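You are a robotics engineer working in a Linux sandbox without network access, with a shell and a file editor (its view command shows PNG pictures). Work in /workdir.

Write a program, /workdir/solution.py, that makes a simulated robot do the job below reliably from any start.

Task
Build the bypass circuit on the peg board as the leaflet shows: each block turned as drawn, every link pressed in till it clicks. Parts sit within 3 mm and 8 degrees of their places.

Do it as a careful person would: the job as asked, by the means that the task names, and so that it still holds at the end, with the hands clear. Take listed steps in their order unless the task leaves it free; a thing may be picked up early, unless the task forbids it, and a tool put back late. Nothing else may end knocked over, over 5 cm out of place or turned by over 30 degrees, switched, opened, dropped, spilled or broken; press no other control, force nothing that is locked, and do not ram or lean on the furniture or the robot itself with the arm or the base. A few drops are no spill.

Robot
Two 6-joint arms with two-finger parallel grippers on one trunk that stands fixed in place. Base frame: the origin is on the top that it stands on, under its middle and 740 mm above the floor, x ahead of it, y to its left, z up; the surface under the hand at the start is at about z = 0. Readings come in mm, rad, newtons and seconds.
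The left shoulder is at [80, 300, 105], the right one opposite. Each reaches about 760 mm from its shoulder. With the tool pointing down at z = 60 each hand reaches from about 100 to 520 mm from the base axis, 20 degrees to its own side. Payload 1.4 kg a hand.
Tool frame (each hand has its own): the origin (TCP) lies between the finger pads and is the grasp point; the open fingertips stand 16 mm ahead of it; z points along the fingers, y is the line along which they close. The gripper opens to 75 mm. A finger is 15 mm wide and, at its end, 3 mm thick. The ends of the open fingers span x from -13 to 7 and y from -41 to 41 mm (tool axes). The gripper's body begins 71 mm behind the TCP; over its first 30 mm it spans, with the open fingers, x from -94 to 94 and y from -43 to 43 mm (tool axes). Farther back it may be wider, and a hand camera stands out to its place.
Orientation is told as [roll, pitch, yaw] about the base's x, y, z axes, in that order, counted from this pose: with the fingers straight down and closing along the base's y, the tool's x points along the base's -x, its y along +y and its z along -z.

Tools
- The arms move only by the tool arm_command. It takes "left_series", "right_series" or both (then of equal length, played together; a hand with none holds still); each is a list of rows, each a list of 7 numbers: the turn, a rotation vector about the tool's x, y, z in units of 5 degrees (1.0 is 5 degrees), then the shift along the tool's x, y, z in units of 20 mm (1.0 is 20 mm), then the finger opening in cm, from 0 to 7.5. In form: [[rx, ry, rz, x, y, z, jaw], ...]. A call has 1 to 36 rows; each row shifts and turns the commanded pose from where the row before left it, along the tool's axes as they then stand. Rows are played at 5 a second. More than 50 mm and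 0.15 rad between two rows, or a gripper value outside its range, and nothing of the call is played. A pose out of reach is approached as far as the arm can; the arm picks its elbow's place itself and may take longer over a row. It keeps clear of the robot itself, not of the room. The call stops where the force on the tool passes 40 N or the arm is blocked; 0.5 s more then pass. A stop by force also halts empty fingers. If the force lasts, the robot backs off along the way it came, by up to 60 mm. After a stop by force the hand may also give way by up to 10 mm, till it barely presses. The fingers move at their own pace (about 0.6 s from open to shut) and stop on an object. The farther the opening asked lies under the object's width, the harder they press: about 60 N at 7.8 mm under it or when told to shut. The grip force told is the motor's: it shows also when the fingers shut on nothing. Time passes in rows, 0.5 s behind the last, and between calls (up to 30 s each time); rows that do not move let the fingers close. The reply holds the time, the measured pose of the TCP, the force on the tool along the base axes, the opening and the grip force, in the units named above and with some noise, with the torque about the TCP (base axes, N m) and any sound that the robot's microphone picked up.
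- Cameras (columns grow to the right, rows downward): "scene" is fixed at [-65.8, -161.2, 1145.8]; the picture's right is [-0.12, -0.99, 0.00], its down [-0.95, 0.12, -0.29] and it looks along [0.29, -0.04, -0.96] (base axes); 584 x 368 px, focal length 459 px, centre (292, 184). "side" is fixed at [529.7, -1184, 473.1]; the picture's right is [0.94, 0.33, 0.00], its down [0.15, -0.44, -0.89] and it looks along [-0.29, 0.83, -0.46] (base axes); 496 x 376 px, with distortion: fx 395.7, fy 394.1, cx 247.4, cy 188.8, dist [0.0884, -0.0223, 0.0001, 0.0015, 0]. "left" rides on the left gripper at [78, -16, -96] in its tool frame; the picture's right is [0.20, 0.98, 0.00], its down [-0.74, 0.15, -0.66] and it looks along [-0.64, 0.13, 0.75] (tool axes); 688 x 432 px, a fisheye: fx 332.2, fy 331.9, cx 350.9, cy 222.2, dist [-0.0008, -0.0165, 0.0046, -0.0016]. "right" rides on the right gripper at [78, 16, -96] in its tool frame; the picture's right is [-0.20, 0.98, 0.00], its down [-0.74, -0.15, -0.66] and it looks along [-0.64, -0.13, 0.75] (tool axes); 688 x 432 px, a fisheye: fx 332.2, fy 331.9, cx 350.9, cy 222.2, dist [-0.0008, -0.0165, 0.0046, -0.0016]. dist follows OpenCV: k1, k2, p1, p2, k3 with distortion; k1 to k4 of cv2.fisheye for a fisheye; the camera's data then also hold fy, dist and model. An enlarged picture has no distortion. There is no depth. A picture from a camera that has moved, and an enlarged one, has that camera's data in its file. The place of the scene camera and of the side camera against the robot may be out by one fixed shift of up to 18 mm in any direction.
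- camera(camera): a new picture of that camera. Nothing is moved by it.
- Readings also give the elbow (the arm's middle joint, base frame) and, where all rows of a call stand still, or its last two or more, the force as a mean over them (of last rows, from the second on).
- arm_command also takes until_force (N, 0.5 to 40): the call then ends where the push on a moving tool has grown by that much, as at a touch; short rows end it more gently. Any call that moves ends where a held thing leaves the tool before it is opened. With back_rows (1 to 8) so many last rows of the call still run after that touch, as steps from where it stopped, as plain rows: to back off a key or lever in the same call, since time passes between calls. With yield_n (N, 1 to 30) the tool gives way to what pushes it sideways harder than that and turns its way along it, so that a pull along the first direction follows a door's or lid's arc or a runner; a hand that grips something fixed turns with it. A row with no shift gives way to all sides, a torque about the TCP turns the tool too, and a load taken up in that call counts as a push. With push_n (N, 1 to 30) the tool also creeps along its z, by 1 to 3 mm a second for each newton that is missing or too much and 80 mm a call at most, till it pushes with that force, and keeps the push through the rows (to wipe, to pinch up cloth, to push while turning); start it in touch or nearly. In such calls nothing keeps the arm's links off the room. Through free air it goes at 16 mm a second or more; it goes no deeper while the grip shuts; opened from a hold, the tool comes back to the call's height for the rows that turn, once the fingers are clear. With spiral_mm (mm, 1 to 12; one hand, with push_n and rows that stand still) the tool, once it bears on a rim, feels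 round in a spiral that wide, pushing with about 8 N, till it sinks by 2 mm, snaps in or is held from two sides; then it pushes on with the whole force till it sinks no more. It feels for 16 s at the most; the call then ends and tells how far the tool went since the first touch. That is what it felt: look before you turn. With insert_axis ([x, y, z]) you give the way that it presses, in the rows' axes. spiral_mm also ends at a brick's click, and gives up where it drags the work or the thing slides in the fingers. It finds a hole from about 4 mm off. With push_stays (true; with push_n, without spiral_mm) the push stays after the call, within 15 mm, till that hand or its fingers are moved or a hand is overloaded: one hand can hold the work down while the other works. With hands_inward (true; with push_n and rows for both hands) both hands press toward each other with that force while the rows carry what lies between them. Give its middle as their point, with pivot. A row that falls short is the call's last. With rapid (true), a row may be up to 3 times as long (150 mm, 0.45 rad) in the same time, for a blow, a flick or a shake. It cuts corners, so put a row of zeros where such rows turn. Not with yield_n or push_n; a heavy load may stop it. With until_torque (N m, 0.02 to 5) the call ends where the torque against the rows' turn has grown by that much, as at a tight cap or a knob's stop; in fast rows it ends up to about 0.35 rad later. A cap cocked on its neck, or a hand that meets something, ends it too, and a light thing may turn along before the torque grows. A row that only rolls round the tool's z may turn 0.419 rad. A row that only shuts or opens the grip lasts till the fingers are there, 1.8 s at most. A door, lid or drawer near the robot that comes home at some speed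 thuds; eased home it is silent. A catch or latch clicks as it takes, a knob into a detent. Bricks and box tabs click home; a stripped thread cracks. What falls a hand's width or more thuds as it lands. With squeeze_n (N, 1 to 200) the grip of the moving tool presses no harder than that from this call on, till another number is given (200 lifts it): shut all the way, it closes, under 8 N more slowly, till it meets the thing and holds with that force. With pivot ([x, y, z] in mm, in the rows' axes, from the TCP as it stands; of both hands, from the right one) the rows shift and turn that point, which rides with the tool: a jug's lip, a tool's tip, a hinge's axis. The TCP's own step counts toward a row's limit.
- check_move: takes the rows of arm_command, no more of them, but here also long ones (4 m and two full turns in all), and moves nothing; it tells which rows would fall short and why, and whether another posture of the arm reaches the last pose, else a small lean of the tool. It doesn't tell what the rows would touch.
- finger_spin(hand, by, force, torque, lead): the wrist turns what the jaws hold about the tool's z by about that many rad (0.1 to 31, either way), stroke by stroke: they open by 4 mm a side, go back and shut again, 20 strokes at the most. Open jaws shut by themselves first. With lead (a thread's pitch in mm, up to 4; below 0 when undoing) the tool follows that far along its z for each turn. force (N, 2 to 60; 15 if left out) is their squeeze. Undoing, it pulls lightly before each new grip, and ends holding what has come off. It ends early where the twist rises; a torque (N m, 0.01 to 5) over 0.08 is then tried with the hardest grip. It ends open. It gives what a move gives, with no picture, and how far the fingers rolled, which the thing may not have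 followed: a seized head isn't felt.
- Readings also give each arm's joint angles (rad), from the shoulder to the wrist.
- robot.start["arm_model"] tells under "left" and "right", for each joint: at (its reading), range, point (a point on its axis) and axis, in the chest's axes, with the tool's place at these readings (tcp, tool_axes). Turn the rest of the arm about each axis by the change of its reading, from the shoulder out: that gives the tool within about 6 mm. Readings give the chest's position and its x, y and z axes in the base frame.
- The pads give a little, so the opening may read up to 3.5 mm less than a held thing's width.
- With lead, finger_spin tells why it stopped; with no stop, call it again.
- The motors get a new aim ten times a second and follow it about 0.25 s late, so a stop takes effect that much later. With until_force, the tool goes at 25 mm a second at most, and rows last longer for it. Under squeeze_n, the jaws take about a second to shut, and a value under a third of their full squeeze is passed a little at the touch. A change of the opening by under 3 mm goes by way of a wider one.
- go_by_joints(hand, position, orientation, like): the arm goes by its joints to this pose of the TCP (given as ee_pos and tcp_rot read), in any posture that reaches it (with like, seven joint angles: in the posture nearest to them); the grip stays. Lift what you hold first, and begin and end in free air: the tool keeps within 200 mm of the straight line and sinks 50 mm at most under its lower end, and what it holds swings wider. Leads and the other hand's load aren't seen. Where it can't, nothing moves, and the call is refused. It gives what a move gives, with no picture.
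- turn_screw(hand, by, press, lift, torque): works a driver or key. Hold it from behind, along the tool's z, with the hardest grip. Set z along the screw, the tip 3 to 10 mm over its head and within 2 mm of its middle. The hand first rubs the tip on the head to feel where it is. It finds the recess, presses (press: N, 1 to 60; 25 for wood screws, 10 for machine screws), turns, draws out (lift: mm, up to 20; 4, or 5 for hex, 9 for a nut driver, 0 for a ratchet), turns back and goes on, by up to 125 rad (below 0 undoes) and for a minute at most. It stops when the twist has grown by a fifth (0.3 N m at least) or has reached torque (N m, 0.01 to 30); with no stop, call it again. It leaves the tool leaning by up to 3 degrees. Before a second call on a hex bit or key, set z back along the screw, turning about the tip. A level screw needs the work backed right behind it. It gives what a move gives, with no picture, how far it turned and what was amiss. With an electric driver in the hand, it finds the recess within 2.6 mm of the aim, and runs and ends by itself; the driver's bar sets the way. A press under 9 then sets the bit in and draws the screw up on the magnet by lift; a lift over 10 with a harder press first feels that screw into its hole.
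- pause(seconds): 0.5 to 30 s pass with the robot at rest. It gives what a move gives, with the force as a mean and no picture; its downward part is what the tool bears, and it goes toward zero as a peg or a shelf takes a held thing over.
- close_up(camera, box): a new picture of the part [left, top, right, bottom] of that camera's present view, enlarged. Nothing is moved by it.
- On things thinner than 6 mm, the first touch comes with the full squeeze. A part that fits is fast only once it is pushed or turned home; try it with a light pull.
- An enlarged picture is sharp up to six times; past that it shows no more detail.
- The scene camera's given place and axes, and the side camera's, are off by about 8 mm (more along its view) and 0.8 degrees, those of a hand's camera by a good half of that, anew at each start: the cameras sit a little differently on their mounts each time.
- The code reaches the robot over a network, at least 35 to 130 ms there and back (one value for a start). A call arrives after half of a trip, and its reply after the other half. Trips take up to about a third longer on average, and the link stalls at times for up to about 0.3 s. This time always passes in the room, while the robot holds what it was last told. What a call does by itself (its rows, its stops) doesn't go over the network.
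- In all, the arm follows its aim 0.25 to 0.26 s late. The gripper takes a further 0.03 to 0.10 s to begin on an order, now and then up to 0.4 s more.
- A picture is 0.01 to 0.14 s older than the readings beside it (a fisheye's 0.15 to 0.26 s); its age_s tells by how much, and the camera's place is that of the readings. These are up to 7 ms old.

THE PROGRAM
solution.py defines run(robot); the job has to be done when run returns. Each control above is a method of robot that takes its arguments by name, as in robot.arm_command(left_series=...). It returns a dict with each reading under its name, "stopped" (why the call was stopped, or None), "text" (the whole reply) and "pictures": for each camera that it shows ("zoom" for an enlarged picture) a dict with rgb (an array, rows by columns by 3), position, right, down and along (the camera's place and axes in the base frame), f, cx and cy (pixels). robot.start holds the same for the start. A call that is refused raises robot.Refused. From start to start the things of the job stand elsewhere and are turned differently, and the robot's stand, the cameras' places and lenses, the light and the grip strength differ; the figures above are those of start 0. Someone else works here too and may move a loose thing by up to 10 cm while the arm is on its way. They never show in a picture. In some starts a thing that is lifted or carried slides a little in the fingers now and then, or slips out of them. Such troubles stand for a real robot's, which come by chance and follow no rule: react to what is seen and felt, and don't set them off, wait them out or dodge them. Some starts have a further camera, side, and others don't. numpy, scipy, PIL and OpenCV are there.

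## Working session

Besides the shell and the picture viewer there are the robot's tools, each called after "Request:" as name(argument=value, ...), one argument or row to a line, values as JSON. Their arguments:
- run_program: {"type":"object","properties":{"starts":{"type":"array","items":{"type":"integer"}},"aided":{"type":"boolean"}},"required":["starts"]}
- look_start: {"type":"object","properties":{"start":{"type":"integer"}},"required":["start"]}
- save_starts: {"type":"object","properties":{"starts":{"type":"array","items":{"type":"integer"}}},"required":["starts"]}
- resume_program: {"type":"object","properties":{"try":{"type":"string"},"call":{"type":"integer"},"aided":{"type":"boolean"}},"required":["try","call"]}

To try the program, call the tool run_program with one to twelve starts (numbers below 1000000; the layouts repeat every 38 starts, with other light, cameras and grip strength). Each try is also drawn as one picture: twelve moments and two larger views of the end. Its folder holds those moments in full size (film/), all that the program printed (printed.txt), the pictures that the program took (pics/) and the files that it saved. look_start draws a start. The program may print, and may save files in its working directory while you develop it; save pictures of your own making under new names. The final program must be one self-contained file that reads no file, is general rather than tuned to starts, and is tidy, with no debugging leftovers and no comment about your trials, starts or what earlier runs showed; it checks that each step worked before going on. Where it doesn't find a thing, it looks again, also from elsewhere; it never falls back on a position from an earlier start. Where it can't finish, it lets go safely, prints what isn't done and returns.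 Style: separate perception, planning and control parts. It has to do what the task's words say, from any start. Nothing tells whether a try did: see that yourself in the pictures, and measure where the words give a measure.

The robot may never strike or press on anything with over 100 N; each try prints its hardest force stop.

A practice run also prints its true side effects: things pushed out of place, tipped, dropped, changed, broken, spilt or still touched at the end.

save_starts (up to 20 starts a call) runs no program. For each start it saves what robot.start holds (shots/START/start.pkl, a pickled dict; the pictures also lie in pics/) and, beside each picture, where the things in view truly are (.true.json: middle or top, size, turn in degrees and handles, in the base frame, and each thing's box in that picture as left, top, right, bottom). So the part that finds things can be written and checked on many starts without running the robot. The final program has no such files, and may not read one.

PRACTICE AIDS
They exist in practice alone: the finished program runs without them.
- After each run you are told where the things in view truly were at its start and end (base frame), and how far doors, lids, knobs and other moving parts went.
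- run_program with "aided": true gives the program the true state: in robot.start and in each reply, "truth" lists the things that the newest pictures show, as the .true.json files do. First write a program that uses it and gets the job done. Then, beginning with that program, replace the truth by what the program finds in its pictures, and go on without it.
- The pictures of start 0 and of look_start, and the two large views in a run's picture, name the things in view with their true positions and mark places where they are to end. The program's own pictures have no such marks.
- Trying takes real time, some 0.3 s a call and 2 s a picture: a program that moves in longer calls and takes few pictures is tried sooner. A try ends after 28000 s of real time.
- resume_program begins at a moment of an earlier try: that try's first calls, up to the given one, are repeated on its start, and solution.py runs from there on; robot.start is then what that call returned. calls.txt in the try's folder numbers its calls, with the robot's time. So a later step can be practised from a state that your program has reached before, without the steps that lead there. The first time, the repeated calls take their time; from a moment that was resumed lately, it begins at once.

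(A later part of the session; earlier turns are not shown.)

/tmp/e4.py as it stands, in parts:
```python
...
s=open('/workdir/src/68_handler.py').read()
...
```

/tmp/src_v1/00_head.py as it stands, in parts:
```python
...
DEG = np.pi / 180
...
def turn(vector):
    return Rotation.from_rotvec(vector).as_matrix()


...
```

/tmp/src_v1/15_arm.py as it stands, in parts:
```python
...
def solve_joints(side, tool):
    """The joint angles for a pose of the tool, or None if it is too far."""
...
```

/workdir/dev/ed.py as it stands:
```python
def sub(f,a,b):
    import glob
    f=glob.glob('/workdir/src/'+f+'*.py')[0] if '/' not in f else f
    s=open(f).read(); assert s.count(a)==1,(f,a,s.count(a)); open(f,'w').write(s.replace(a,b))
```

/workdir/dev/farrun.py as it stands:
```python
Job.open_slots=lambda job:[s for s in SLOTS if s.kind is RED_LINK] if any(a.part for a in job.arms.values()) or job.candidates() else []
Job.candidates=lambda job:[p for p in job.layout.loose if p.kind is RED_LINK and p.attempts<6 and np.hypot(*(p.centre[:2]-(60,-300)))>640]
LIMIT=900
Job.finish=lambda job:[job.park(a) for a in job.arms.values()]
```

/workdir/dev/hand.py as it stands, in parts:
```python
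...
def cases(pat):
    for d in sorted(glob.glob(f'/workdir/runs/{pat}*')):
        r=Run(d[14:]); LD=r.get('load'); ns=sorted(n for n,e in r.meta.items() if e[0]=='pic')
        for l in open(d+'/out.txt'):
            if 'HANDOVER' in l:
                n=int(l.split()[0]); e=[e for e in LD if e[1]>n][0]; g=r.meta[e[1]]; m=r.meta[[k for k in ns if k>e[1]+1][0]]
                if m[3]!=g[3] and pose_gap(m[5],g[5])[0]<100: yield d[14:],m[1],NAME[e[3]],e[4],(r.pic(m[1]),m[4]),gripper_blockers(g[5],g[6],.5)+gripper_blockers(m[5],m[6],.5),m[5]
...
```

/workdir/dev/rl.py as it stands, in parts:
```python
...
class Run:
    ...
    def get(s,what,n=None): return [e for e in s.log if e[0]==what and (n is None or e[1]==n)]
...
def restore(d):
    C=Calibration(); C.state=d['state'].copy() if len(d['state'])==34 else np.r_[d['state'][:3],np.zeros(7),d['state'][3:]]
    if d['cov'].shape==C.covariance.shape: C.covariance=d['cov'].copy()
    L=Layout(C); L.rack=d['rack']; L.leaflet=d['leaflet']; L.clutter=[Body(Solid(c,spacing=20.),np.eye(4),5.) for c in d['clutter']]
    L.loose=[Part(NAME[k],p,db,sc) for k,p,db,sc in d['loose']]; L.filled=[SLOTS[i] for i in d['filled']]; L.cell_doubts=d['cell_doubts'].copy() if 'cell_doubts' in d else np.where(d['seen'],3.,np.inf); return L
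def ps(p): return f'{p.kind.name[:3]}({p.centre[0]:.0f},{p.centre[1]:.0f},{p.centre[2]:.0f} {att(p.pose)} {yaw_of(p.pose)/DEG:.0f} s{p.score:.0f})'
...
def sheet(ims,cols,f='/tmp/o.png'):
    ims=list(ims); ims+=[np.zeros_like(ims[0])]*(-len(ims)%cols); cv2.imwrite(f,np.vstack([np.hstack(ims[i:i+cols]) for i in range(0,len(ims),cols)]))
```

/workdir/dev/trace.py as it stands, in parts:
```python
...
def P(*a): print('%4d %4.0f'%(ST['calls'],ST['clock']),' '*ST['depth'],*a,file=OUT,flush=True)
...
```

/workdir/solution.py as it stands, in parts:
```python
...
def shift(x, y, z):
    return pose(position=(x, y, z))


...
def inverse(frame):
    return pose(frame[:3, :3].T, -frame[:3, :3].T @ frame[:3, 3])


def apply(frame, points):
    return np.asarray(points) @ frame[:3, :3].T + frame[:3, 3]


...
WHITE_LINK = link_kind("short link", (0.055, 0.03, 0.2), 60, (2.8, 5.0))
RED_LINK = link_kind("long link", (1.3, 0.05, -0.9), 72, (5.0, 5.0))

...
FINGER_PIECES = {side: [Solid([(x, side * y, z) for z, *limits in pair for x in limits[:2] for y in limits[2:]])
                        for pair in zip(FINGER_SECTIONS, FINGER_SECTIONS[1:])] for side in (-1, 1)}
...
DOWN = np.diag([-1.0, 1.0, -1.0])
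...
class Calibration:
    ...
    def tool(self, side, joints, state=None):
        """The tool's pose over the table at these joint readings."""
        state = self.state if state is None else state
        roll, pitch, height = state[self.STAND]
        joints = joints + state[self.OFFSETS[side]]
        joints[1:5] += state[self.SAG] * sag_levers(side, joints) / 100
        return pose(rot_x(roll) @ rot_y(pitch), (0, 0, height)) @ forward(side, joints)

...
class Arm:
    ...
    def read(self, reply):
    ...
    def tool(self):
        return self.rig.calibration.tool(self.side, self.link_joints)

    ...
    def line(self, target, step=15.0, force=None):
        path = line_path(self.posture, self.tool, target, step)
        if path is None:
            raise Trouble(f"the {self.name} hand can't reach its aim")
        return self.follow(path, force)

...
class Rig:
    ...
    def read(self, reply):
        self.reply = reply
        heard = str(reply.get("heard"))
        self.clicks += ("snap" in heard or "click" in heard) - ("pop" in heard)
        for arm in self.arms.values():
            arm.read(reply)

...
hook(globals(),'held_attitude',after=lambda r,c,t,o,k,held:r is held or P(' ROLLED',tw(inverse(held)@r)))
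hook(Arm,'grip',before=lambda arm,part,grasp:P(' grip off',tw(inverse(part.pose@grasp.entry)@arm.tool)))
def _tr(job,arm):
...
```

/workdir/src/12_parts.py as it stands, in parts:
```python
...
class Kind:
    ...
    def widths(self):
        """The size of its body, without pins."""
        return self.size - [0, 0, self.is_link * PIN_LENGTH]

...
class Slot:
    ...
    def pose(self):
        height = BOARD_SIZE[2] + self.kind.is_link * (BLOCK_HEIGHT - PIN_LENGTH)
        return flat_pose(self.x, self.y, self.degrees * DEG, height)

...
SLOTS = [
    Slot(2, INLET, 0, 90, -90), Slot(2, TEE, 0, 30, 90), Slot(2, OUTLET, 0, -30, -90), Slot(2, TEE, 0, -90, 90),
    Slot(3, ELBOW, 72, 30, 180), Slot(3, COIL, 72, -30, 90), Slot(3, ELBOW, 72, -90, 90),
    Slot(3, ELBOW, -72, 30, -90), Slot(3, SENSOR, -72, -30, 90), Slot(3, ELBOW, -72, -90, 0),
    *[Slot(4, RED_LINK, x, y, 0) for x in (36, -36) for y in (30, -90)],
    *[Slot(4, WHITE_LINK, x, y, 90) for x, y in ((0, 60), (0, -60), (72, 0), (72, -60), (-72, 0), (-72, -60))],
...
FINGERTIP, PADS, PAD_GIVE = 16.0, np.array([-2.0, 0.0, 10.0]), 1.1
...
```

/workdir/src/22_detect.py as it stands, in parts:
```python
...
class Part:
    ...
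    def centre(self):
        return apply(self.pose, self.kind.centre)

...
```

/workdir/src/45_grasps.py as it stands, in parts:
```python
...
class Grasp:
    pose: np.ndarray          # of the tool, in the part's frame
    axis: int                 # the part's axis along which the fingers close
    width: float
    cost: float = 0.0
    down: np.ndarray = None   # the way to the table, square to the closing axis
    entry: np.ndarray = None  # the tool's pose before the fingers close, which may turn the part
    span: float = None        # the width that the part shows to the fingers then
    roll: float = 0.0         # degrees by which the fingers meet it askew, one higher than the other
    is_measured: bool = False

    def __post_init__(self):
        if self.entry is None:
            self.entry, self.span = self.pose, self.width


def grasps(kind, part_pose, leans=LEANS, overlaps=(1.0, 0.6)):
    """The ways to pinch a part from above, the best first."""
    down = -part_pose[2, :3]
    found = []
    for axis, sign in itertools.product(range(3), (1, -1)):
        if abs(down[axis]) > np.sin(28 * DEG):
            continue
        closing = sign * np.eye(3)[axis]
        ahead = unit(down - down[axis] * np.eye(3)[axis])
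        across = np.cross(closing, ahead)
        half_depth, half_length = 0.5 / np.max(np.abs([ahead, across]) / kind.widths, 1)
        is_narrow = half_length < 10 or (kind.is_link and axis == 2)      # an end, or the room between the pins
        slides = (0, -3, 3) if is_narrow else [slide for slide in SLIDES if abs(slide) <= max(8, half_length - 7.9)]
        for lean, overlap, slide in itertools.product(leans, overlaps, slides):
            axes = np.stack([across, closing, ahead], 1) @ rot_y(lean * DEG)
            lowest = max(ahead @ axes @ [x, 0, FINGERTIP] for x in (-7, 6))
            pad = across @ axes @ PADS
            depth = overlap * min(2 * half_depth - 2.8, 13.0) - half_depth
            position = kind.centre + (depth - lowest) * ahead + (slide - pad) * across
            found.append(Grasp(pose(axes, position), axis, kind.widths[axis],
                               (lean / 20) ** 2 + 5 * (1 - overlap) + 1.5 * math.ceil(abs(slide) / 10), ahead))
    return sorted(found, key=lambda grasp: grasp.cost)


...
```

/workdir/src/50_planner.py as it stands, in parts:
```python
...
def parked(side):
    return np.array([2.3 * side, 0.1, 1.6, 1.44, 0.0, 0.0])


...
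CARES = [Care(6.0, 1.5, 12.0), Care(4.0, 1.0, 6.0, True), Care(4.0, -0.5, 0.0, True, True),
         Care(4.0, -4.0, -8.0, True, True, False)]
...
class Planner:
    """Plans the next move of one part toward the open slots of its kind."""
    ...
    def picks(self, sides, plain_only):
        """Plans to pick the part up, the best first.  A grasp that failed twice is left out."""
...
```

```bash
cd /workdir; cat src/40_room.py; cat dev/rl.py; sed -n 1,139p src/00_head.py
```

```text
# ======================================================================
# Planning: room for the arms, and paths
# ======================================================================

ARM_PIECES = [  # the index of the joint frame that carries the piece, and the piece
    (0, coarse_box((-36, -36, -105), (36, 36, 0))),
    (1, coarse_box((-36, -42, -36), (36, 42, 306))),
    (2, coarse_box((-42, -45, -42), (80, 45, 92))),
    (2, coarse_box((60, -38, 26), (278, 38, 94))),
    (3, coarse_box((-45, -42, -108), (52, 42, 34))),
    (5, coarse_box((-34, -34, -70), (34, 34, 34))),
    (6, coarse_box((-96, -44, -101), (9, 44, -62))),
]
CAMERA_CASE = box((-12, -12, -22), (12, 12, 2), spacing=8.0)
CAMERA_STALK = coarse_box((0, -24, -125), (80, 24, -100))
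KEEP_OUT = np.array([(84, -22, -128, 65), (-36, 0, -68, 119), (-23, 0, 19, 103)])   # spheres that bar the upper arm
HAND_SPHERES = np.array([(79, -8, -133, 63), (-12, 35, -26, 66), (-41, -7, -105, 114), (-6, -31, -13, 60)])
TRUNK_RODS = np.array([(55, 220, 44, 0, 160, 0, 0), (0, 0, 0, 0, 0, 41, 14), (0, 0, 90, -210, 0, 490, -16)])
FINGER_BODIES = {side: [Solid(piece.corners, spacing=3.0 + 5 * index) for index, piece in enumerate(pieces)]
                 + [box((-95, min(side, 26 * side), -71), (7, max(side, 26 * side), -42), spacing=10.0)]
                 for side, pieces in FINGER_PIECES.items()}


def hand_bodies(side, tool, opening):
    bodies = [Body(piece, tool @ shift(0, finger * opening / 2, 0), margin)
              for finger, pieces in FINGER_BODIES.items() for piece, margin in zip(pieces, (0.0, 1.0, 3.0))]
    return bodies + [Body(CAMERA_CASE, tool @ MOUNTS[side], 3.0), Body(CAMERA_STALK, tool, 3.0)]


def arm_bodies(side, joints, opening):
    """All of an arm, from its foot to its fingers."""
    frames = joint_frames(side, joints)
    return [Body(piece, frames[index], 4.0) for index, piece in ARM_PIECES] + hand_bodies(side, frames[-1], opening)


def trunk_leeway(side, tool):
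    """About how much nearer the robot would let a hand come to the arms' feet and the mast.

    The robot's own check is mimicked by spheres (centre, radius) on the hand and rods (start, run, radius).
    """
    centres = apply(tool, HAND_SPHERES[:, :3] * (1, side, 1))
    centres[:, 1] = np.abs(centres[:, 1])
    offsets, runs = centres[:, None] - TRUNK_RODS[:, :3], TRUNK_RODS[:, 3:6]
    offsets -= np.clip((offsets * runs).sum(-1) / (runs * runs).sum(-1), 0, 1)[..., None] * runs
    return (np.linalg.norm(offsets, axis=-1) - HAND_SPHERES[:, 3:] - TRUNK_RODS[:, 6]).min()


@dataclass
class Posture:
    """What decides an arm's outline, apart from its joint angles."""
    side: int
    offsets: np.ndarray
    opening: float = 75.0
    load: Body = None         # a held part, in the tool's frame

    def joints_for(self, tool, spare=0.06):
        """Joint angles that put the tool there and keep off the joints' ends, or None."""
        joints = solve_joints(self.side, tool)
        return joints if joints is not None and self.allows(joints, spare) else None

    def limited(self, joints, spare=0.045):
        """The nearest joint angles that keep off the joints' ends, where the arm would stop."""
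        low, high = joint_limits(self.side) + self.offsets
        return np.clip(joints, low + spare, high - spare)

    def allows(self, joints, spare):
        low, high = joint_limits(self.side)
        if np.any(joints - self.offsets < low + spare) or np.any(joints - self.offsets > high - spare):
            return False
        _, ahead, _, pitch, _, _ = to_cylinder(joints)
        if SHOULDER_OFFSET + ahead - WRIST_LINK * math.sin(pitch) < 70 + 100 * spare:
            return False
        if ahead > 330:
            return True
        frames = joint_frames(self.side, joints - self.offsets)
        centres = apply(inverse(frames[1]) @ frames[-1], KEEP_OUT[:, :3] * (1, self.side, 1))
        centres[:, 2] -= np.clip(centres[:, 2], 0, UPPER_ARM)
        return np.all(np.linalg.norm(centres, axis=1) > KEEP_OUT[:, 3] + 50 * spare)

    def clearance(self, room, joints, enough=10.0):
        """The gap between the arm and the room, and between its fingers and its own foot and upper arm."""
        bodies = arm_bodies(self.side, joints, self.opening)
        load = [Body(self.load.solid, forward(self.side, joints) @ self.load.pose)] if self.load else []
        if to_cylinder(joints)[1] < 280:
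            enough = Room(bodies[:2]).clearance(bodies[len(ARM_PIECES):-2] + load, enough)
        return room.clearance(bodies[2:] + load, enough)


def line_path(posture, start, end, step):
    """Joint angles that take the tool straight from one pose to another, or None."""
    path = [posture.joints_for(tool, -0.1) for tool in poses_between(start, end, step, step / 200)]
    return None if any(joints is None for joints in path) else [posture.limited(joints, 0.01) for joints in path]


def sweep(posture, start, end):
    """Joint angles between two postures, with the wrist kept level as it swings round the arm's foot."""
    a, b = to_cylinder(start), to_cylinder(end)
    heading, ahead, up, pitch, swing, roll = np.abs(b - a)
    length = math.hypot(heading * (max(a[1], b[1]) + 120) + 170 * swing, ahead + 240 * pitch, up) + 45 * roll
    count = int(max(length / 28, math.hypot(heading + roll, pitch, swing) / 0.11)) + 1
    return [posture.limited(from_cylinder(*(a + (b - a) * share))) for share in np.arange(1, count + 1) / count]


def raised(joints, height, inward=0.0, upright=0.0):
    """A posture with the wrist higher, nearer by a share and the hand straighter by a share."""
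    heading, ahead, up, pitch, swing, roll = to_cylinder(joints)
    up = min(up + height, 400.0)
    ahead = min(ahead + inward * (230 - ahead), math.sqrt(505 ** 2 - up ** 2))
    return from_cylinder(heading, ahead, up, pitch * (1 - upright), swing * (1 - upright), roll)


def tucked(joints):
    """A posture with the same heading and roll in which the arm can swing past the mast."""
    return from_cylinder(joints[0], 150.0, 260.0, 0.0, 0.0, joints[5])


def joined(legs):
    """One path of several, with a short halt at each corner."""
    return [joints for leg in legs for joints in leg + leg[-1:]][:-1]


def find_path(posture, room, start, end, wanted=12.0):
    """A free way between two postures, as low as may be, or None."""
    ends = [(to_cylinder(joints), posture.clearance(room, joints, wanted)) for joints in (start, end)]

    def is_free(joints):
        need = min(wanted, *(gap - 1.5 + 0.12 * np.abs((to_cylinder(joints) - place) * [300, 1, 1, 200, 200, 60]).max()
                             for place, gap in ends))
        return posture.allows(joints, -0.1) and posture.clearance(room, joints, need) >= need

    def free_leg(first, last, guesses):
        detours = [[]] + [[raised(joints, height, inward, inward) for joints in (first, last)]
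                          for inward in (0.0, 0.4, 1.0) for height in (12, 25, 45, 80, 130)]
        detours += [[raised(joints, *random.random(3) * [180, 1, 1]) + random.normal(0, [0.25, 0, 0, 0, 0, 0.6])
                     for joints in (first, last)] for _ in range(guesses)]
        paths = (joined(sweep(posture, a, b) for a, b in zip([first, *stops], [*stops, last])) for stops in detours)
        return next((path for path in paths if all(map(is_free, path[::5] + path))), None)

    random = np.random.default_rng(0)
    for guesses, stops in itertools.product((0, 60), ([], [tucked(start), tucked(end)])):
        legs = [free_leg(a, b, guesses) for a, b in zip([start, *stops], [*stops, end])]
        if all(legs):
            return joined(legs)
    return None


def viewpoints(posture, room, target, distances, clearance):
    """Postures (cost, joint angles) in which the hand's camera has the target in front of the fingers."""
    found = []
    for distance, tilt, heading in itertools.product(distances, (0, -18, 18, 34), np.arange(16) * np.pi / 8):
        axes = rot_z(heading) @ rot_y(-tilt * DEG) @ DOWN
        sight = axes @ unit(np.array([-0.45, 0.1 * posture.side, 0.89]))
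        eye = target - distance * sight
        joints = posture.joints_for(pose(axes, eye - axes @ MOUNTS[posture.side][:3, 3]), 0.12)
        if (joints is not None and trunk_leeway(posture.side, forward(posture.side, joints)) > 15
                and posture.clearance(room, joints, clearance) >= clearance
                and not hidden((target - 40 * sight)[None], eye, room.bodies)[0]):
            found.append((distance / 60 + abs(tilt) / 25, joints))
    return found


from data import *
class Run:
    def __init__(s,name):
        s.dir=f'/workdir/runs/{name}'; s.log=pickle.load(open(s.dir+'/log.pkl','rb')); s.meta={e[1]:e for e in s.log if e[0] in('pic','scene')}
    def pic(s,n):
        e=s.meta[n]; rgb=cv2.imread(glob.glob(f'{s.dir}/p{n}.*')[0])[...,::-1].copy()
        if e[0]=='pic': return Picture({**e[2],'rgb':rgb})
        return Picture(dict(rgb=rgb,f=e[2][0],cx=e[3][0]+.5,cy=e[3][1]+.5,position=e[4][:3,3],right=e[4][:3,0],down=e[4][:3,1],along=e[4][:3,2]))
    def get(s,what,n=None): return [e for e in s.log if e[0]==what and (n is None or e[1]==n)]
    def robot(s,n):
        e=s.meta[n]
        if e[0]=='scene': return [b for k in (1,-1) for b in arm_bodies(k,parked(k)+[0,0,0,.05,0,0],75)]
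        _,_,_,side,cam,tool,op,q,q2=e; return gripper_blockers(tool,op)+arm_bodies(side,q,op)[:2]+arm_bodies(-side,q2,75)
def restore(d):
    C=Calibration(); C.state=d['state'].copy() if len(d['state'])==34 else np.r_[d['state'][:3],np.zeros(7),d['state'][3:]]
    if d['cov'].shape==C.covariance.shape: C.covariance=d['cov'].copy()
    L=Layout(C); L.rack=d['rack']; L.leaflet=d['leaflet']; L.clutter=[Body(Solid(c,spacing=20.),np.eye(4),5.) for c in d['clutter']]
    L.loose=[Part(NAME[k],p,db,sc) for k,p,db,sc in d['loose']]; L.filled=[SLOTS[i] for i in d['filled']]; L.cell_doubts=d['cell_doubts'].copy() if 'cell_doubts' in d else np.where(d['seen'],3.,np.inf); return L
def ps(p): return f'{p.kind.name[:3]}({p.centre[0]:.0f},{p.centre[1]:.0f},{p.centre[2]:.0f} {att(p.pose)} {yaw_of(p.pose)/DEG:.0f} s{p.score:.0f})'
def crop(p,cam,kind,T,half=60,k=2,dots=True,bl=()):
    im=overlay(p,cam,[(kind.shape,np.eye(4))],T,bl,k=k) if dots else cv2.resize(p.rgb[...,::-1].copy(),None,fx=k,fy=k,interpolation=cv2.INTER_CUBIC)
    u=np.clip(p.project(apply(inverse(cam)@T,kind.centre)),half,[p.width-half,p.height-half]).astype(int); return im[(u[1]-half)*k:(u[1]+half)*k,(u[0]-half)*k:(u[0]+half)*k].copy()
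def label(im,t): cv2.putText(im,t,(2,13),0,.45,(0,255,255),1,cv2.LINE_AA); return im
def sheet(ims,cols,f='/tmp/o.png'):
    ims=list(ims); ims+=[np.zeros_like(ims[0])]*(-len(ims)%cols); cv2.imwrite(f,np.vstack([np.hstack(ims[i:i+cols]) for i in range(0,len(ims),cols)]))
"""Build the bypass circuit on the peg board.

Perception finds the board and the parts by fitting their shapes to the edges in the pictures, and learns the arms'
errors from every view of the board.  Planning chooses a part, a hand and a grasp, and a way past everything else;
a part that lies the wrong way up goes by way of the other hand.  Control picks each part, measures it in the hand,
seats it and checks the result: a link by its click, and every part by a look.

Lengths are in mm and angles in rad.  Poses are 4 x 4 matrices.
"""
import collections
import contextlib
import functools
import itertools
import math
from dataclasses import dataclass, field, replace

import cv2
import numpy as np
from scipy.spatial import ConvexHull
from scipy.spatial.transform import Rotation


# ======================================================================
# Geometry
# ======================================================================

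DEG = np.pi / 180
DOWNWARD = np.array([0.0, 0.0, -1.0])


def turn(vector):
    return Rotation.from_rotvec(vector).as_matrix()


def turn_vector(matrix):
    return Rotation.from_matrix(matrix).as_rotvec()


def rot_x(angle):
    c, s = np.cos(angle), np.sin(angle)
    return np.array([[1, 0, 0], [0, c, -s], [0, s, c]])


def rot_y(angle):
    c, s = np.cos(angle), np.sin(angle)
    return np.array([[c, 0, s], [0, 1, 0], [-s, 0, c]])


def rot_z(angle):
    c, s = np.cos(angle), np.sin(angle)
    return np.array([[c, -s, 0], [s, c, 0], [0, 0, 1]])


def pose(rotation=np.eye(3), position=(0, 0, 0)):
    result = np.eye(4)
    result[:3, :3] = rotation
    result[:3, 3] = position
    return result


def shift(x, y, z):
    return pose(position=(x, y, z))


def flat_pose(x, y, yaw, z=0.0):
    return pose(rot_z(yaw), (x, y, z))


def lifted(frame, height):
    return shift(0, 0, height) @ frame


def backed(tool, distance):
    return tool @ shift(0, 0, -distance)


def inverse(frame):
    return pose(frame[:3, :3].T, -frame[:3, :3].T @ frame[:3, 3])


def apply(frame, points):
    return np.asarray(points) @ frame[:3, :3].T + frame[:3, 3]


def twist_pose(twist):
    """The pose of a twist: a rotation vector followed by a shift."""
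    return pose(turn(twist[:3]), twist[3:])


def pose_twist(frame):
    return np.concatenate([turn_vector(frame[:3, :3]), frame[:3, 3]])


def pose_gap(a, b):
    """The distance and the angle between two poses."""
    twist = pose_twist(inverse(a) @ b)
    return np.linalg.norm(twist[3:]), np.linalg.norm(twist[:3])


def poses_between(start, end, distance, angle):
    """Poses along a straight line, without its start, no farther apart than the distance and the angle."""
    swing, way = turn_vector(start[:3, :3].T @ end[:3, :3]), end[:3, 3] - start[:3, 3]
    count = int(max(np.linalg.norm(way) / distance, np.linalg.norm(swing) / angle)) + 1
    return [pose(start[:3, :3] @ turn(swing * share), start[:3, 3] + way * share)
            for share in np.arange(1, count + 1) / count]


def adjoint(frame):
    """The matrix that takes a twist from this frame into the one that it stands in."""
    rotation = frame[:3, :3]
    return np.block([[rotation, np.zeros((3, 3))], [np.cross(frame[:3, 3], rotation.T).T, rotation]])


def turn_onto(a, b):
    """The least turn that takes one unit vector onto another."""
    return turn(unit(np.cross(a, b)) * np.arccos(np.clip(a @ b, -1, 1)))


def yaw_of(frame):
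    return np.arctan2(frame[1, 0], frame[0, 0])


def wrap(angle, period=2 * np.pi):
    return (angle + period / 2) % period - period / 2


def lengths(vectors):
    return np.sqrt(np.einsum("...i,...i", vectors, vectors))


def unit(vectors):
    return vectors / (lengths(vectors)[..., None] + 1e-12)


def spread(tilt, yaw, sideways, height):
    """Standard deviations of a twist, from degrees and mm."""
    return np.array([tilt * DEG, tilt * DEG, yaw * DEG, sideways, sideways, height])
```

```bash
cd /workdir/dev; export OMP_NUM_THREADS=1; cat > far2.py <<'E'
from rl import *
R=Run('038_start33'); L=restore(R.get('before')[1][5]); J={s:parked(s) for s in (1,-1)}
far=[p for p in L.loose if p.kind.is_link and p.centre[0]>560]
for p in far:
    print(ps(p),'r%d'%math.dist(p.centre[:2],(60,-300)))
    for i,care in enumerate(CARES):
        t=time.time(); P=Planner(L,p,[s for s in SLOTS if s.step==4],J,care); pk=P.picks((-1,),False)
        def d(q):
            T=p.pose@q.grasp.entry; j=solve_joints(-1,T)
            return f'lean{np.degrees(np.arccos(-T[2,2])):.0f} roll{q.grasp.roll:.0f} g{q.grasp.cost:.1f} c{q.cost:.1f} e{j[2]:.2f} sp{q.grasp.span-q.grasp.width:.0f}'
        if pk:
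            print('  care',i,len(pk),'%.1fs'%(time.time()-t),*map(d,pk[:2]),sep=' | ')
            print('     least roll',d(min(pk,key=lambda q:(abs(q.grasp.roll),q.cost))))
print(L.rack, [b.solid.corners.mean(0) for b in L.clutter])
E
python3 far2.py
```

```text
lon(729,-315,12 up 131 s222) r669
  care | 2 | 306 | 1.8s | lean47 roll-28 g6.4 c9.3 e0.79 sp3 | lean47 roll-21 g6.5 c9.8 e0.60 sp2
     least roll lean47 roll0 g14.8 c18.5 e0.85 sp23
  care | 3 | 737 | 2.0s | lean47 roll-28 g6.4 c9.3 e0.79 sp3 | lean47 roll-21 g6.5 c9.8 e0.60 sp2
     least roll lean51 roll0 g9.2 c11.9 e0.77 sp15
sho(591,-243,16 up 139 s189) r533
  care | 0 | 42 | 0.1s | lean28 roll0 g2.0 c3.4 e0.99 sp0 | lean28 roll0 g3.5 c4.9 e0.94 sp0
     least roll lean28 roll0 g2.0 c3.4 e0.99 sp0
  care | 1 | 67 | 0.6s | lean28 roll0 g2.0 c3.4 e0.99 sp0 | lean28 roll0 g2.0 c3.4 e0.99 sp5
     least roll lean28 roll0 g2.0 c3.4 e0.99 sp0
  care | 2 | 471 | 1.3s | lean28 roll0 g2.0 c3.4 e0.99 sp0 | lean28 roll0 g2.0 c3.4 e0.99 sp5
     least roll lean28 roll0 g2.0 c3.4 e0.99 sp0
  care | 3 | 522 | 1.3s | lean28 roll0 g2.0 c3.4 e0.99 sp0 | lean28 roll0 g2.0 c3.4 e0.99 sp5
     least roll lean28 roll0 g2.0 c3.4 e0.99 sp0
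lon(733,-482,12 up 105 s162) r697
  care | 2 | 68 | 1.0s | lean53 roll-35 g13.3 c16.6 e0.67 sp3 | lean51 roll-35 g12.5 c17.2 e0.58 sp3
     least roll lean51 roll-21 g19.6 c23.9 e0.60 sp17
  care | 3 | 120 | 1.0s | lean53 roll-35 g13.3 c16.6 e0.67 sp3 | lean51 roll-35 g12.5 c17.2 e0.58 sp3
     least roll lean51 roll-21 g19.6 c23.9 e0.60 sp17
lon(746,-252,12 up 40 s95) r688
  care | 2 | 21 | 1.3s | lean46 roll21 g11.0 c13.9 e0.65 sp2 | lean46 roll21 g11.0 c15.0 e0.66 sp2
     least roll lean47 roll7 g12.5 c26.0 e0.57 sp11
  care | 3 | 129 | 1.3s | lean46 roll21 g11.0 c13.9 e0.65 sp2 | lean46 roll21 g11.0 c15.0 e0.66 sp2
     least roll lean51 roll0 g12.2 c15.5 e0.74 sp15
[[   0.71   -0.7     0.    599.69]
 [   0.7     0.71    0.   -409.73]
 [   0.      0.      1.      0.  ]
 [   0.      0.      0.      1.  ]] [array([317.68, 413.54,  27.5 ]), array([279.93, 344.4 ,  27.5 ]), array([1018.71, -414.83,   27.5 ]), array([197.27, 414.18,  27.5 ])]
```

```bash
cd /workdir; ls runs/037_start71 | grep -v "^p[0-9]"; ls /tmp/*.py /tmp/src* -d; cat src/10_shapes.py | sed -n '1,152p' | grep -n "def \|class " ; grep -n "RACK_SIZE" src/12_parts.py | head -2
```

```text
calls.txt
film
film.png
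log.pkl
out.txt
pics
printed.txt
solution.py
/tmp/an.py
/tmp/an2.py
/tmp/areas.py
/tmp/cl.py
/tmp/creep.py
/tmp/d1.py
/tmp/d2.py
/tmp/d3.py
/tmp/d4.py
/tmp/d5.py
/tmp/d6.py
/tmp/d7.py
/tmp/e1.py
/tmp/e2.py
/tmp/e3.py
/tmp/e4.py
/tmp/fl.py
/tmp/fl2.py
/tmp/ms.py
/tmp/solution_v1.py
/tmp/src_018
/tmp/src_019
/tmp/src_021
/tmp/src_022
/tmp/src_025
/tmp/src_026
/tmp/src_027
/tmp/src_backup_1015
/tmp/src_before_ease
/tmp/src_v1
5:class Solid:
8:    def __init__(self, corners, spacing=1.5, creases=True):
28:    def outline(self, eye):
34:    def hides(self, points, eye, margin=0.0):
44:def box(low, high, **options):
48:def standing_box(size, **options):
52:def coarse_box(low, high):
56:def rounded_box(length, width, bottom, top, corners, fillet, **options):
69:class Body:
76:def hidden(points, eye, bodies):
89:class Room:
92:    def __init__(self, bodies, floor=-np.inf):
98:    def clearance(self, movers, enough=10.0):
100:        def gap(points, planes):
118:class Marks:
126:class Shape:
129:    def __init__(self, solids, marks=(), covers=None):
134:    def outline(self, eye):
9:RACK_SIZE = np.array([216.0, 168.0, 12.0])
146:RACK = Shape([standing_box(RACK_SIZE, spacing=3.0)])
```

```bash
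cd /workdir; sed -n '/^def varied/,/^def eased/p' runs/037_start71/solution.py; cd dev; cat > far3.py <<'E'
from rl import *
# cross-sections of the fingers at the grip, in the link's frame
ims=[]
for name in [f'{r}_start{s}' for r in ('037','038') for s in (33,71,109,147)]:
    R=Run(name); txt=open(R.dir+'/out.txt').read().split('\n')
    for i,l in enumerate(txt):
        if 'grip off' in l and any(k in txt[i-1] for k in (',-47',',-48')): n=int(l.split()[0]); break
    b=[e for e in R.get('before') if e[1]<n][-1]; L=restore(b[5]); P=[q for k,q in R.get('parts',b[1])[0][3] if k=='long link'][0]
    c=[e for e in R.get('cmd') if e[1]==n][0]; r=c[3]; nxt=[e for e in R.get('cmd') if e[1]==n+1][0][3]
    told=pose(Rotation.from_euler('xyz',r['right_tcp_rot']).as_matrix()@DOWN,r['right_ee_pos']); T=L.calibration.tool(-1,solve_joints(-1,told)); G=inverse(P)@T; op=r['right_grip_width']
    print(name,'open',op,'->',nxt['right_grip_width'],'y axis',G[:3,1],'z',G[:3,2],'pos',G[:3,3],'F',r['right_ft_force'])
    im=np.full((330,330,3),255,np.uint8)
    def draw(pts,col,ax,o):
        h=cv2.convexHull(np.int32(np.c_[165+4*pts[:,ax],o-4*pts[:,2 if ax==1 else 1]])); cv2.polylines(im,[h],True,col,1,cv2.LINE_AA)
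    def clip(pts):
        q=np.array([a+(b-a)*s for a in pts for b in pts for s in np.linspace(0,1,30)]); return q[q[:,2]<19]
    for s in RED_LINK.shape.solids: draw(s.corners,(0,0,255),1,140); draw(s.corners,(0,0,255),0,240)
    for sd in (1,-1):
        pts=apply(G@shift(0,sd*op/2,0),FINGER_PIECES[sd][0].corners); draw(pts,(0,0,0),1,140)
        if len(clip(pts)): draw(clip(pts),(0,0,0),0,240)
    cv2.line(im,(0,140),(330,140),(0,150,0)); cv2.putText(im,name+' %.1f'%nxt['right_grip_width'],(2,13),0,.45,(255,0,0),1); ims.append(im)
sheet(ims,4)
E
python3 far3.py
```

```text
def varied(grasp, yaw=0.0, roll=0.0, one_gap=0.0, other_gap=0.0):
    """A variant of a grasp that meets the part at an angle, in degrees, or with more room beside each finger.

    The fingers turn the part square and centre it as they close.
    """
    closing, pads = grasp.pose[:3, 1], apply(grasp.pose, PADS)
    rotation = turn(grasp.down * yaw * DEG) @ turn(np.cross(closing, grasp.down) * roll * DEG)
    entry = pose(rotation, pads - rotation @ pads) @ grasp.pose @ shift(0, (one_gap - other_gap) / 2, 0)
    span = grasp.width + 30 * math.sin(abs(yaw) * DEG) + 12 * math.sin(abs(roll) * DEG) + one_gap + other_gap
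    return replace(grasp, entry=entry, span=span, cost=grasp.cost + (abs(yaw) + abs(roll)) / 10)


def skew_limits(kind, grasp):
    """The yaw and the roll up to which closing fingers turn a part square."""
    return (0, 0) if kind.is_link and grasp.axis == 0 else (30, 20 * kind.is_link)


def skewed(kind, grasp):
    yaw, roll = skew_limits(kind, grasp)
    return [varied(grasp, *angles) for angles in itertools.product({0, -yaw, -yaw / 2, yaw / 2, yaw}, {0, -roll, roll})]


def stretched(kind, part_pose, gap):
    """Grasps on a link at the very edge of the reach, with the hand leaning as far as it can.

    A link is easily knocked over, so both fingertips go as low as the table lets them.  The higher one touches first,
    and tips the link onto the lower one.
    """
    heights = apply(part_pose, kind.bounds.corners)[:, 2]
    plain = [grasp for grasp in grasps(kind, part_pose, (-38, -42, -46, -50), (1.0,)) if grasp.axis != 0]
    for grasp, yaw, roll in itertools.product(plain, range(-50, 51, 10), range(-35, 36, 7)):
        bias = np.clip(roll / 14, -1, 1)
        variant = varied(grasp, yaw, roll, max(1.5 * bias, bias), max(-1.5 * bias, -bias))
        tips = [[(6, side * (variant.span / 2 + gap + y), FINGERTIP) for y in (0, 3)] for side in (-1, 1)]
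        low, high = np.sort(apply(part_pose @ variant.entry, tips)[..., 2].min(1))
        for sink in low - heights.min() - np.array([1.0, 3.0]):
            lower, overlap = shift(*sink * grasp.down), heights.max() - high + sink + gap * math.sin(abs(roll) * DEG)
            if overlap > 1.5:
                yield replace(variant, pose=lower @ grasp.pose, entry=lower @ variant.entry,
                              cost=variant.cost + 2 * max(0.0, 8 - overlap))


def eased(kind, grasp, crowding):
037_start33 open 27.0 -> 0.0 y axis [ 0.   -0.82  0.57] z [-0.67 -0.42 -0.61] pos [ 7.98  5.93 21.89] F [-0.2, 0.5, 5.0]
037_start71 open 25.7 -> 14.6 y axis [ 0.01 -0.88  0.47] z [-0.67 -0.35 -0.65] pos [ 7.32  5.15 23.09] F [-4.7, 2.2, 1.1]
037_start109 open 26.2 -> 14.7 y axis [ 0.01 -0.88  0.47] z [-0.74 -0.32 -0.59] pos [ 6.19  4.84 22.57] F [-2.7, 0.7, 0.6]
037_start147 open 26.9 -> 14.8 y axis [ 0.01 -0.82  0.57] z [-0.62 -0.45 -0.64] pos [ 8.02  5.74 22.94] F [-4.2, 1.3, 1.0]
038_start33 open 23.2 -> 0.0 y axis [ 0.01 -0.82  0.57] z [-0.68 -0.43 -0.6 ] pos [ 7.36  4.26 21.05] F [-4.0, 1.2, 0.6]
038_start71 open 23.6 -> 0.0 y axis [ 0.01 -0.82  0.57] z [-0.62 -0.45 -0.64] pos [ 6.71  5.73 22.05] F [-2.4, 1.1, 0.7]
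038_start109 open 23.8 -> 0.0 y axis [ 0.01 -0.82  0.58] z [-0.62 -0.46 -0.64] pos [ 5.96  2.83 22.51] F [-4.7, 2.1, 1.5]
038_start147 open 23.4 -> 0.0 y axis [ 0.01 -0.82  0.57] z [-0.63 -0.45 -0.64] pos [ 6.89  4.32 22.02] F [-3.7, 0.7, -0.1]
```

View /tmp/o.png

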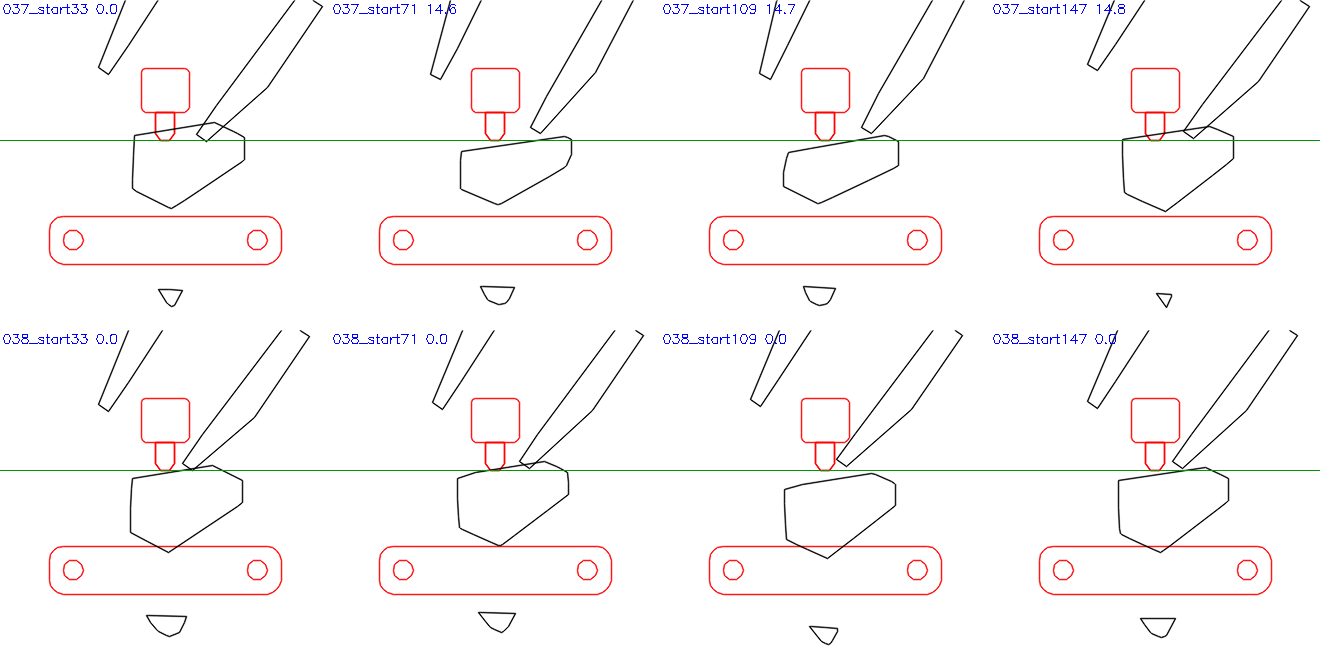

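```bash
cd /workdir/dev; export OMP_NUM_THREADS=1; python3 - <<'E'
from ed import sub
sub('45','''    A link is easily knocked over, so the fingertips go as low as the table lets them.
''','''    A link is easily knocked over, so the fingertips go as low as the table lets them.  The higher one touches first,
    and tips the link onto the lower one.
''')
sub('45','''-abs(roll) / 20, -abs(roll) / 20)
''','''-abs(roll) / 40, -abs(roll) / 40)
        closing, askew = grasp.pose[:3, 1], variant.entry[:3, 1]
        downhill = closing * (grasp.down @ askew) / (closing @ askew)
''')
sub('45','''entry=lower @ variant.entry,
''','''entry=shift(*(1.5 - sink) * downhill) @ lower @ variant.entry,
''')
E
sed -n '/^def stretched/,/^def eased/p' ../src/45_grasps.py; python3 build.py trace.py farrun.py; python3 lint.py
cat > far4.py <<'E'
from rl import *
R=Run('038_start33'); L=restore(R.get('before')[1][5]); J={s:parked(s) for s in (1,-1)}
ims=[]
for p in [p for p in L.loose if p.kind.is_link and p.centre[0]>700]:
    P=Planner(L,p,[s for s in SLOTS if s.step==4],J,CARES[2]); pk=P.picks((-1,),False)
    for q in pk[:4]:
        G=q.grasp.entry; op=q.grasp.span+8; T=p.pose@G; j=solve_joints(-1,T)
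        im=np.full((300,330,3),255,np.uint8)
        def draw(pts,col,ax,o):
            h=cv2.convexHull(np.int32(np.c_[165+4*pts[:,ax],o-4*pts[:,2 if ax==1 else 1]])); cv2.polylines(im,[h],True,col,1,cv2.LINE_AA)
        def clip(pts):
            q=np.array([a+(b-a)*s for a in pts for b in pts for s in np.linspace(0,1,30)]); return q[q[:,2]<19]
        for s in RED_LINK.shape.solids: draw(s.corners,(0,0,255),1,130); draw(s.corners,(0,0,255),0,220)
        for sd in (1,-1):
            pts=apply(G@shift(0,sd*op/2,0),FINGER_PIECES[sd][0].corners); draw(pts,(0,0,0),1,130)
            if len(clip(pts)): draw(clip(pts),(0,0,0),0,220)
        cv2.line(im,(0,130),(330,130),(0,150,0)); cv2.putText(im,f'roll{q.grasp.roll} c{q.cost:.1f} e{j[2]:.2f} op{op:.0f} n{len(pk)}',(2,13),0,.45,(255,0,0),1); ims.append(im)
sheet(ims,4)
E
python3 far4.py
```

```text
def stretched(kind, part_pose, gap):
    """Grasps on a link at the very edge of the reach, with the hand leaning as far as it can.

    A link is easily knocked over, so the fingertips go as low as the table lets them.  The higher one touches first,
    and tips the link onto the lower one.
    """
    heights = apply(part_pose, kind.bounds.corners)[:, 2]
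    plain = [grasp for grasp in grasps(kind, part_pose, (-38, -42, -46, -50), (1.0,)) if grasp.axis != 0]
    for grasp, yaw, roll in itertools.product(plain, range(-50, 51, 10), range(-35, 36, 7)):
        variant = varied(grasp, yaw, roll, -abs(roll) / 40, -abs(roll) / 40)
        closing, askew = grasp.pose[:3, 1], variant.entry[:3, 1]
        downhill = closing * (grasp.down @ askew) / (closing @ askew)
        tips = [[(6, side * (variant.span / 2 + gap + y), FINGERTIP) for y in (0, 3)] for side in (-1, 1)]
        low, high = np.sort(apply(part_pose @ variant.entry, tips)[..., 2].min(1))
        for sink in low - heights.min() - np.array([0.0, 2.0]):
            lower, overlap = shift(*sink * grasp.down), heights.max() - high + sink + gap * math.sin(abs(roll) * DEG)
            if overlap > 1.5:
                yield replace(variant, pose=lower @ grasp.pose, entry=shift(*(1.5 - sink) * downhill) @ lower @ variant.entry,
                              cost=variant.cost + 2 * max(0.0, 8 - overlap))


def eased(kind, grasp, crowding):
2745 lines
undefined []
unused ['run']
self attrs []
long [1650]
```

View /tmp/o.png

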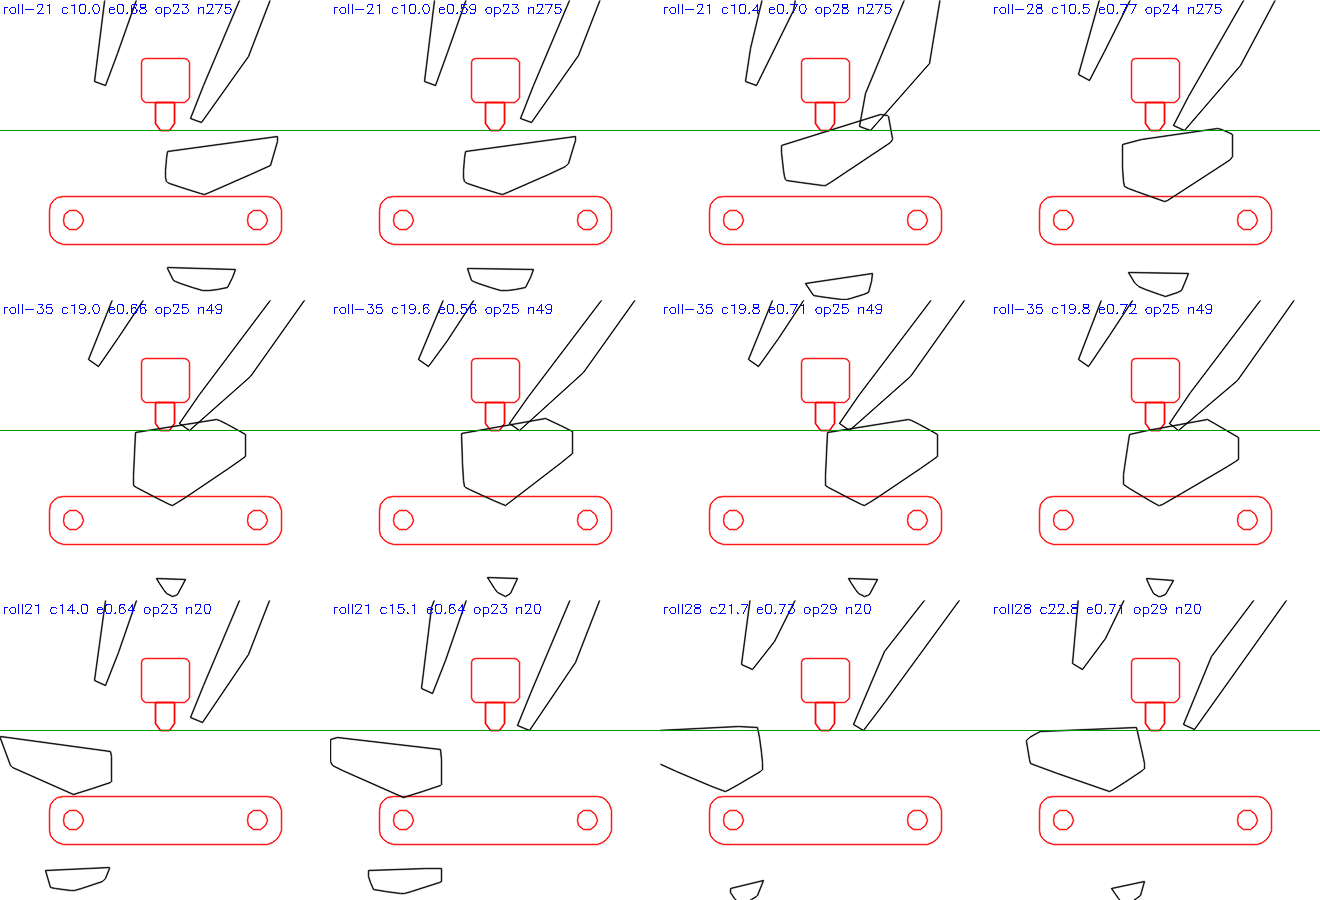

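```bash
cd /workdir/dev; export OMP_NUM_THREADS=1; python3 - <<'E'
from ed import sub
sub('45','''    entry: np.ndarray = None  # the tool's pose before''','''    middle: np.ndarray = None   # of the stretch of the part that is pinched
    entry: np.ndarray = None  # the tool's pose before''')
sub('45','''            position = kind.centre + (depth - lowest) * ahead + (slide - pad) * across
            found.append(Grasp(pose(axes, position), axis, kind.widths[axis],
                               (lean / 20) ** 2 + 5 * (1 - overlap) + 1.5 * math.ceil(abs(slide) / 10), ahead))
''','''            middle = kind.centre + slide * across
            cost = (lean / 20) ** 2 + 5 * (1 - overlap) + 1.5 * math.ceil(abs(slide) / 10)
            found.append(Grasp(pose(axes, middle + (depth - lowest) * ahead - pad * across),
                               axis, kind.widths[axis], cost, ahead, middle))
''')
sub('45','''    closing, pads = grasp.pose[:3, 1], apply(grasp.pose, PADS)
    rotation = turn(grasp.down * yaw * DEG) @ turn(np.cross(closing, grasp.down) * roll * DEG)
    entry = pose(rotation, pads - rotation @ pads) @ grasp.pose @ shift(0, (one_gap - other_gap) / 2, 0)
''','''    rotation = turn(grasp.down * yaw * DEG) @ turn(np.cross(grasp.pose[:3, 1], grasp.down) * roll * DEG)
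    entry = pose(rotation, grasp.middle - rotation @ grasp.middle) @ grasp.pose @ shift(0, (one_gap - other_gap) / 2, 0)
''')
sub('45','''                yield replace(variant, pose=lower @ grasp.pose, entry=shift(*(1.5 - sink) * downhill) @ lower @ variant.entry,
                              cost=variant.cost + 2 * max(0.0, 8 - overlap))
''','''                yield replace(variant, pose=lower @ grasp.pose, cost=variant.cost + 2 * max(0.0, 8 - overlap),
                              entry=shift(*(1.5 - sink) * downhill) @ lower @ variant.entry)
''')
sub('45','''    middle: np.ndarray = None   # of the stretch of the part that is pinched
''','''    pinch: np.ndarray = None  # the part's middle between the fingers
''')
import re
s=open('/workdir/src/45_grasps.py').read()
s=s.replace('grasp.middle','grasp.pinch').replace('middle = kind.centre + slide','pinch = kind.centre + slide').replace('pose(axes, middle + (depth','pose(axes, pinch + (depth').replace('cost, ahead, middle))','cost, ahead, pinch))')
open('/workdir/src/45_grasps.py','w').write(s)
E
grep -n "Grasp(" ../src/*.py; python3 build.py trace.py farrun.py; python3 lint.py; python3 far4.py
```

```text
../src/45_grasps.py:47:            found.append(Grasp(pose(axes, pinch + (depth - lowest) * ahead - pad * across),
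../src/60_control.py:137:            grasp = Grasp(varied(grasp, roll=grasp.roll).entry, grasp.axis, self.opening + PAD_GIVE)
../src/60_control.py:141:        self.grasp = Grasp(grasp.pose @ twist_pose(error), grasp.axis, grasp.width)
../src/65_scout.py:73:        arm.grasp = Grasp(inverse(held), int(np.argmax(np.abs(held[1, :3]))), grasp.width, is_measured=True)
2746 lines
undefined []
unused ['run']
self attrs []
long []
```

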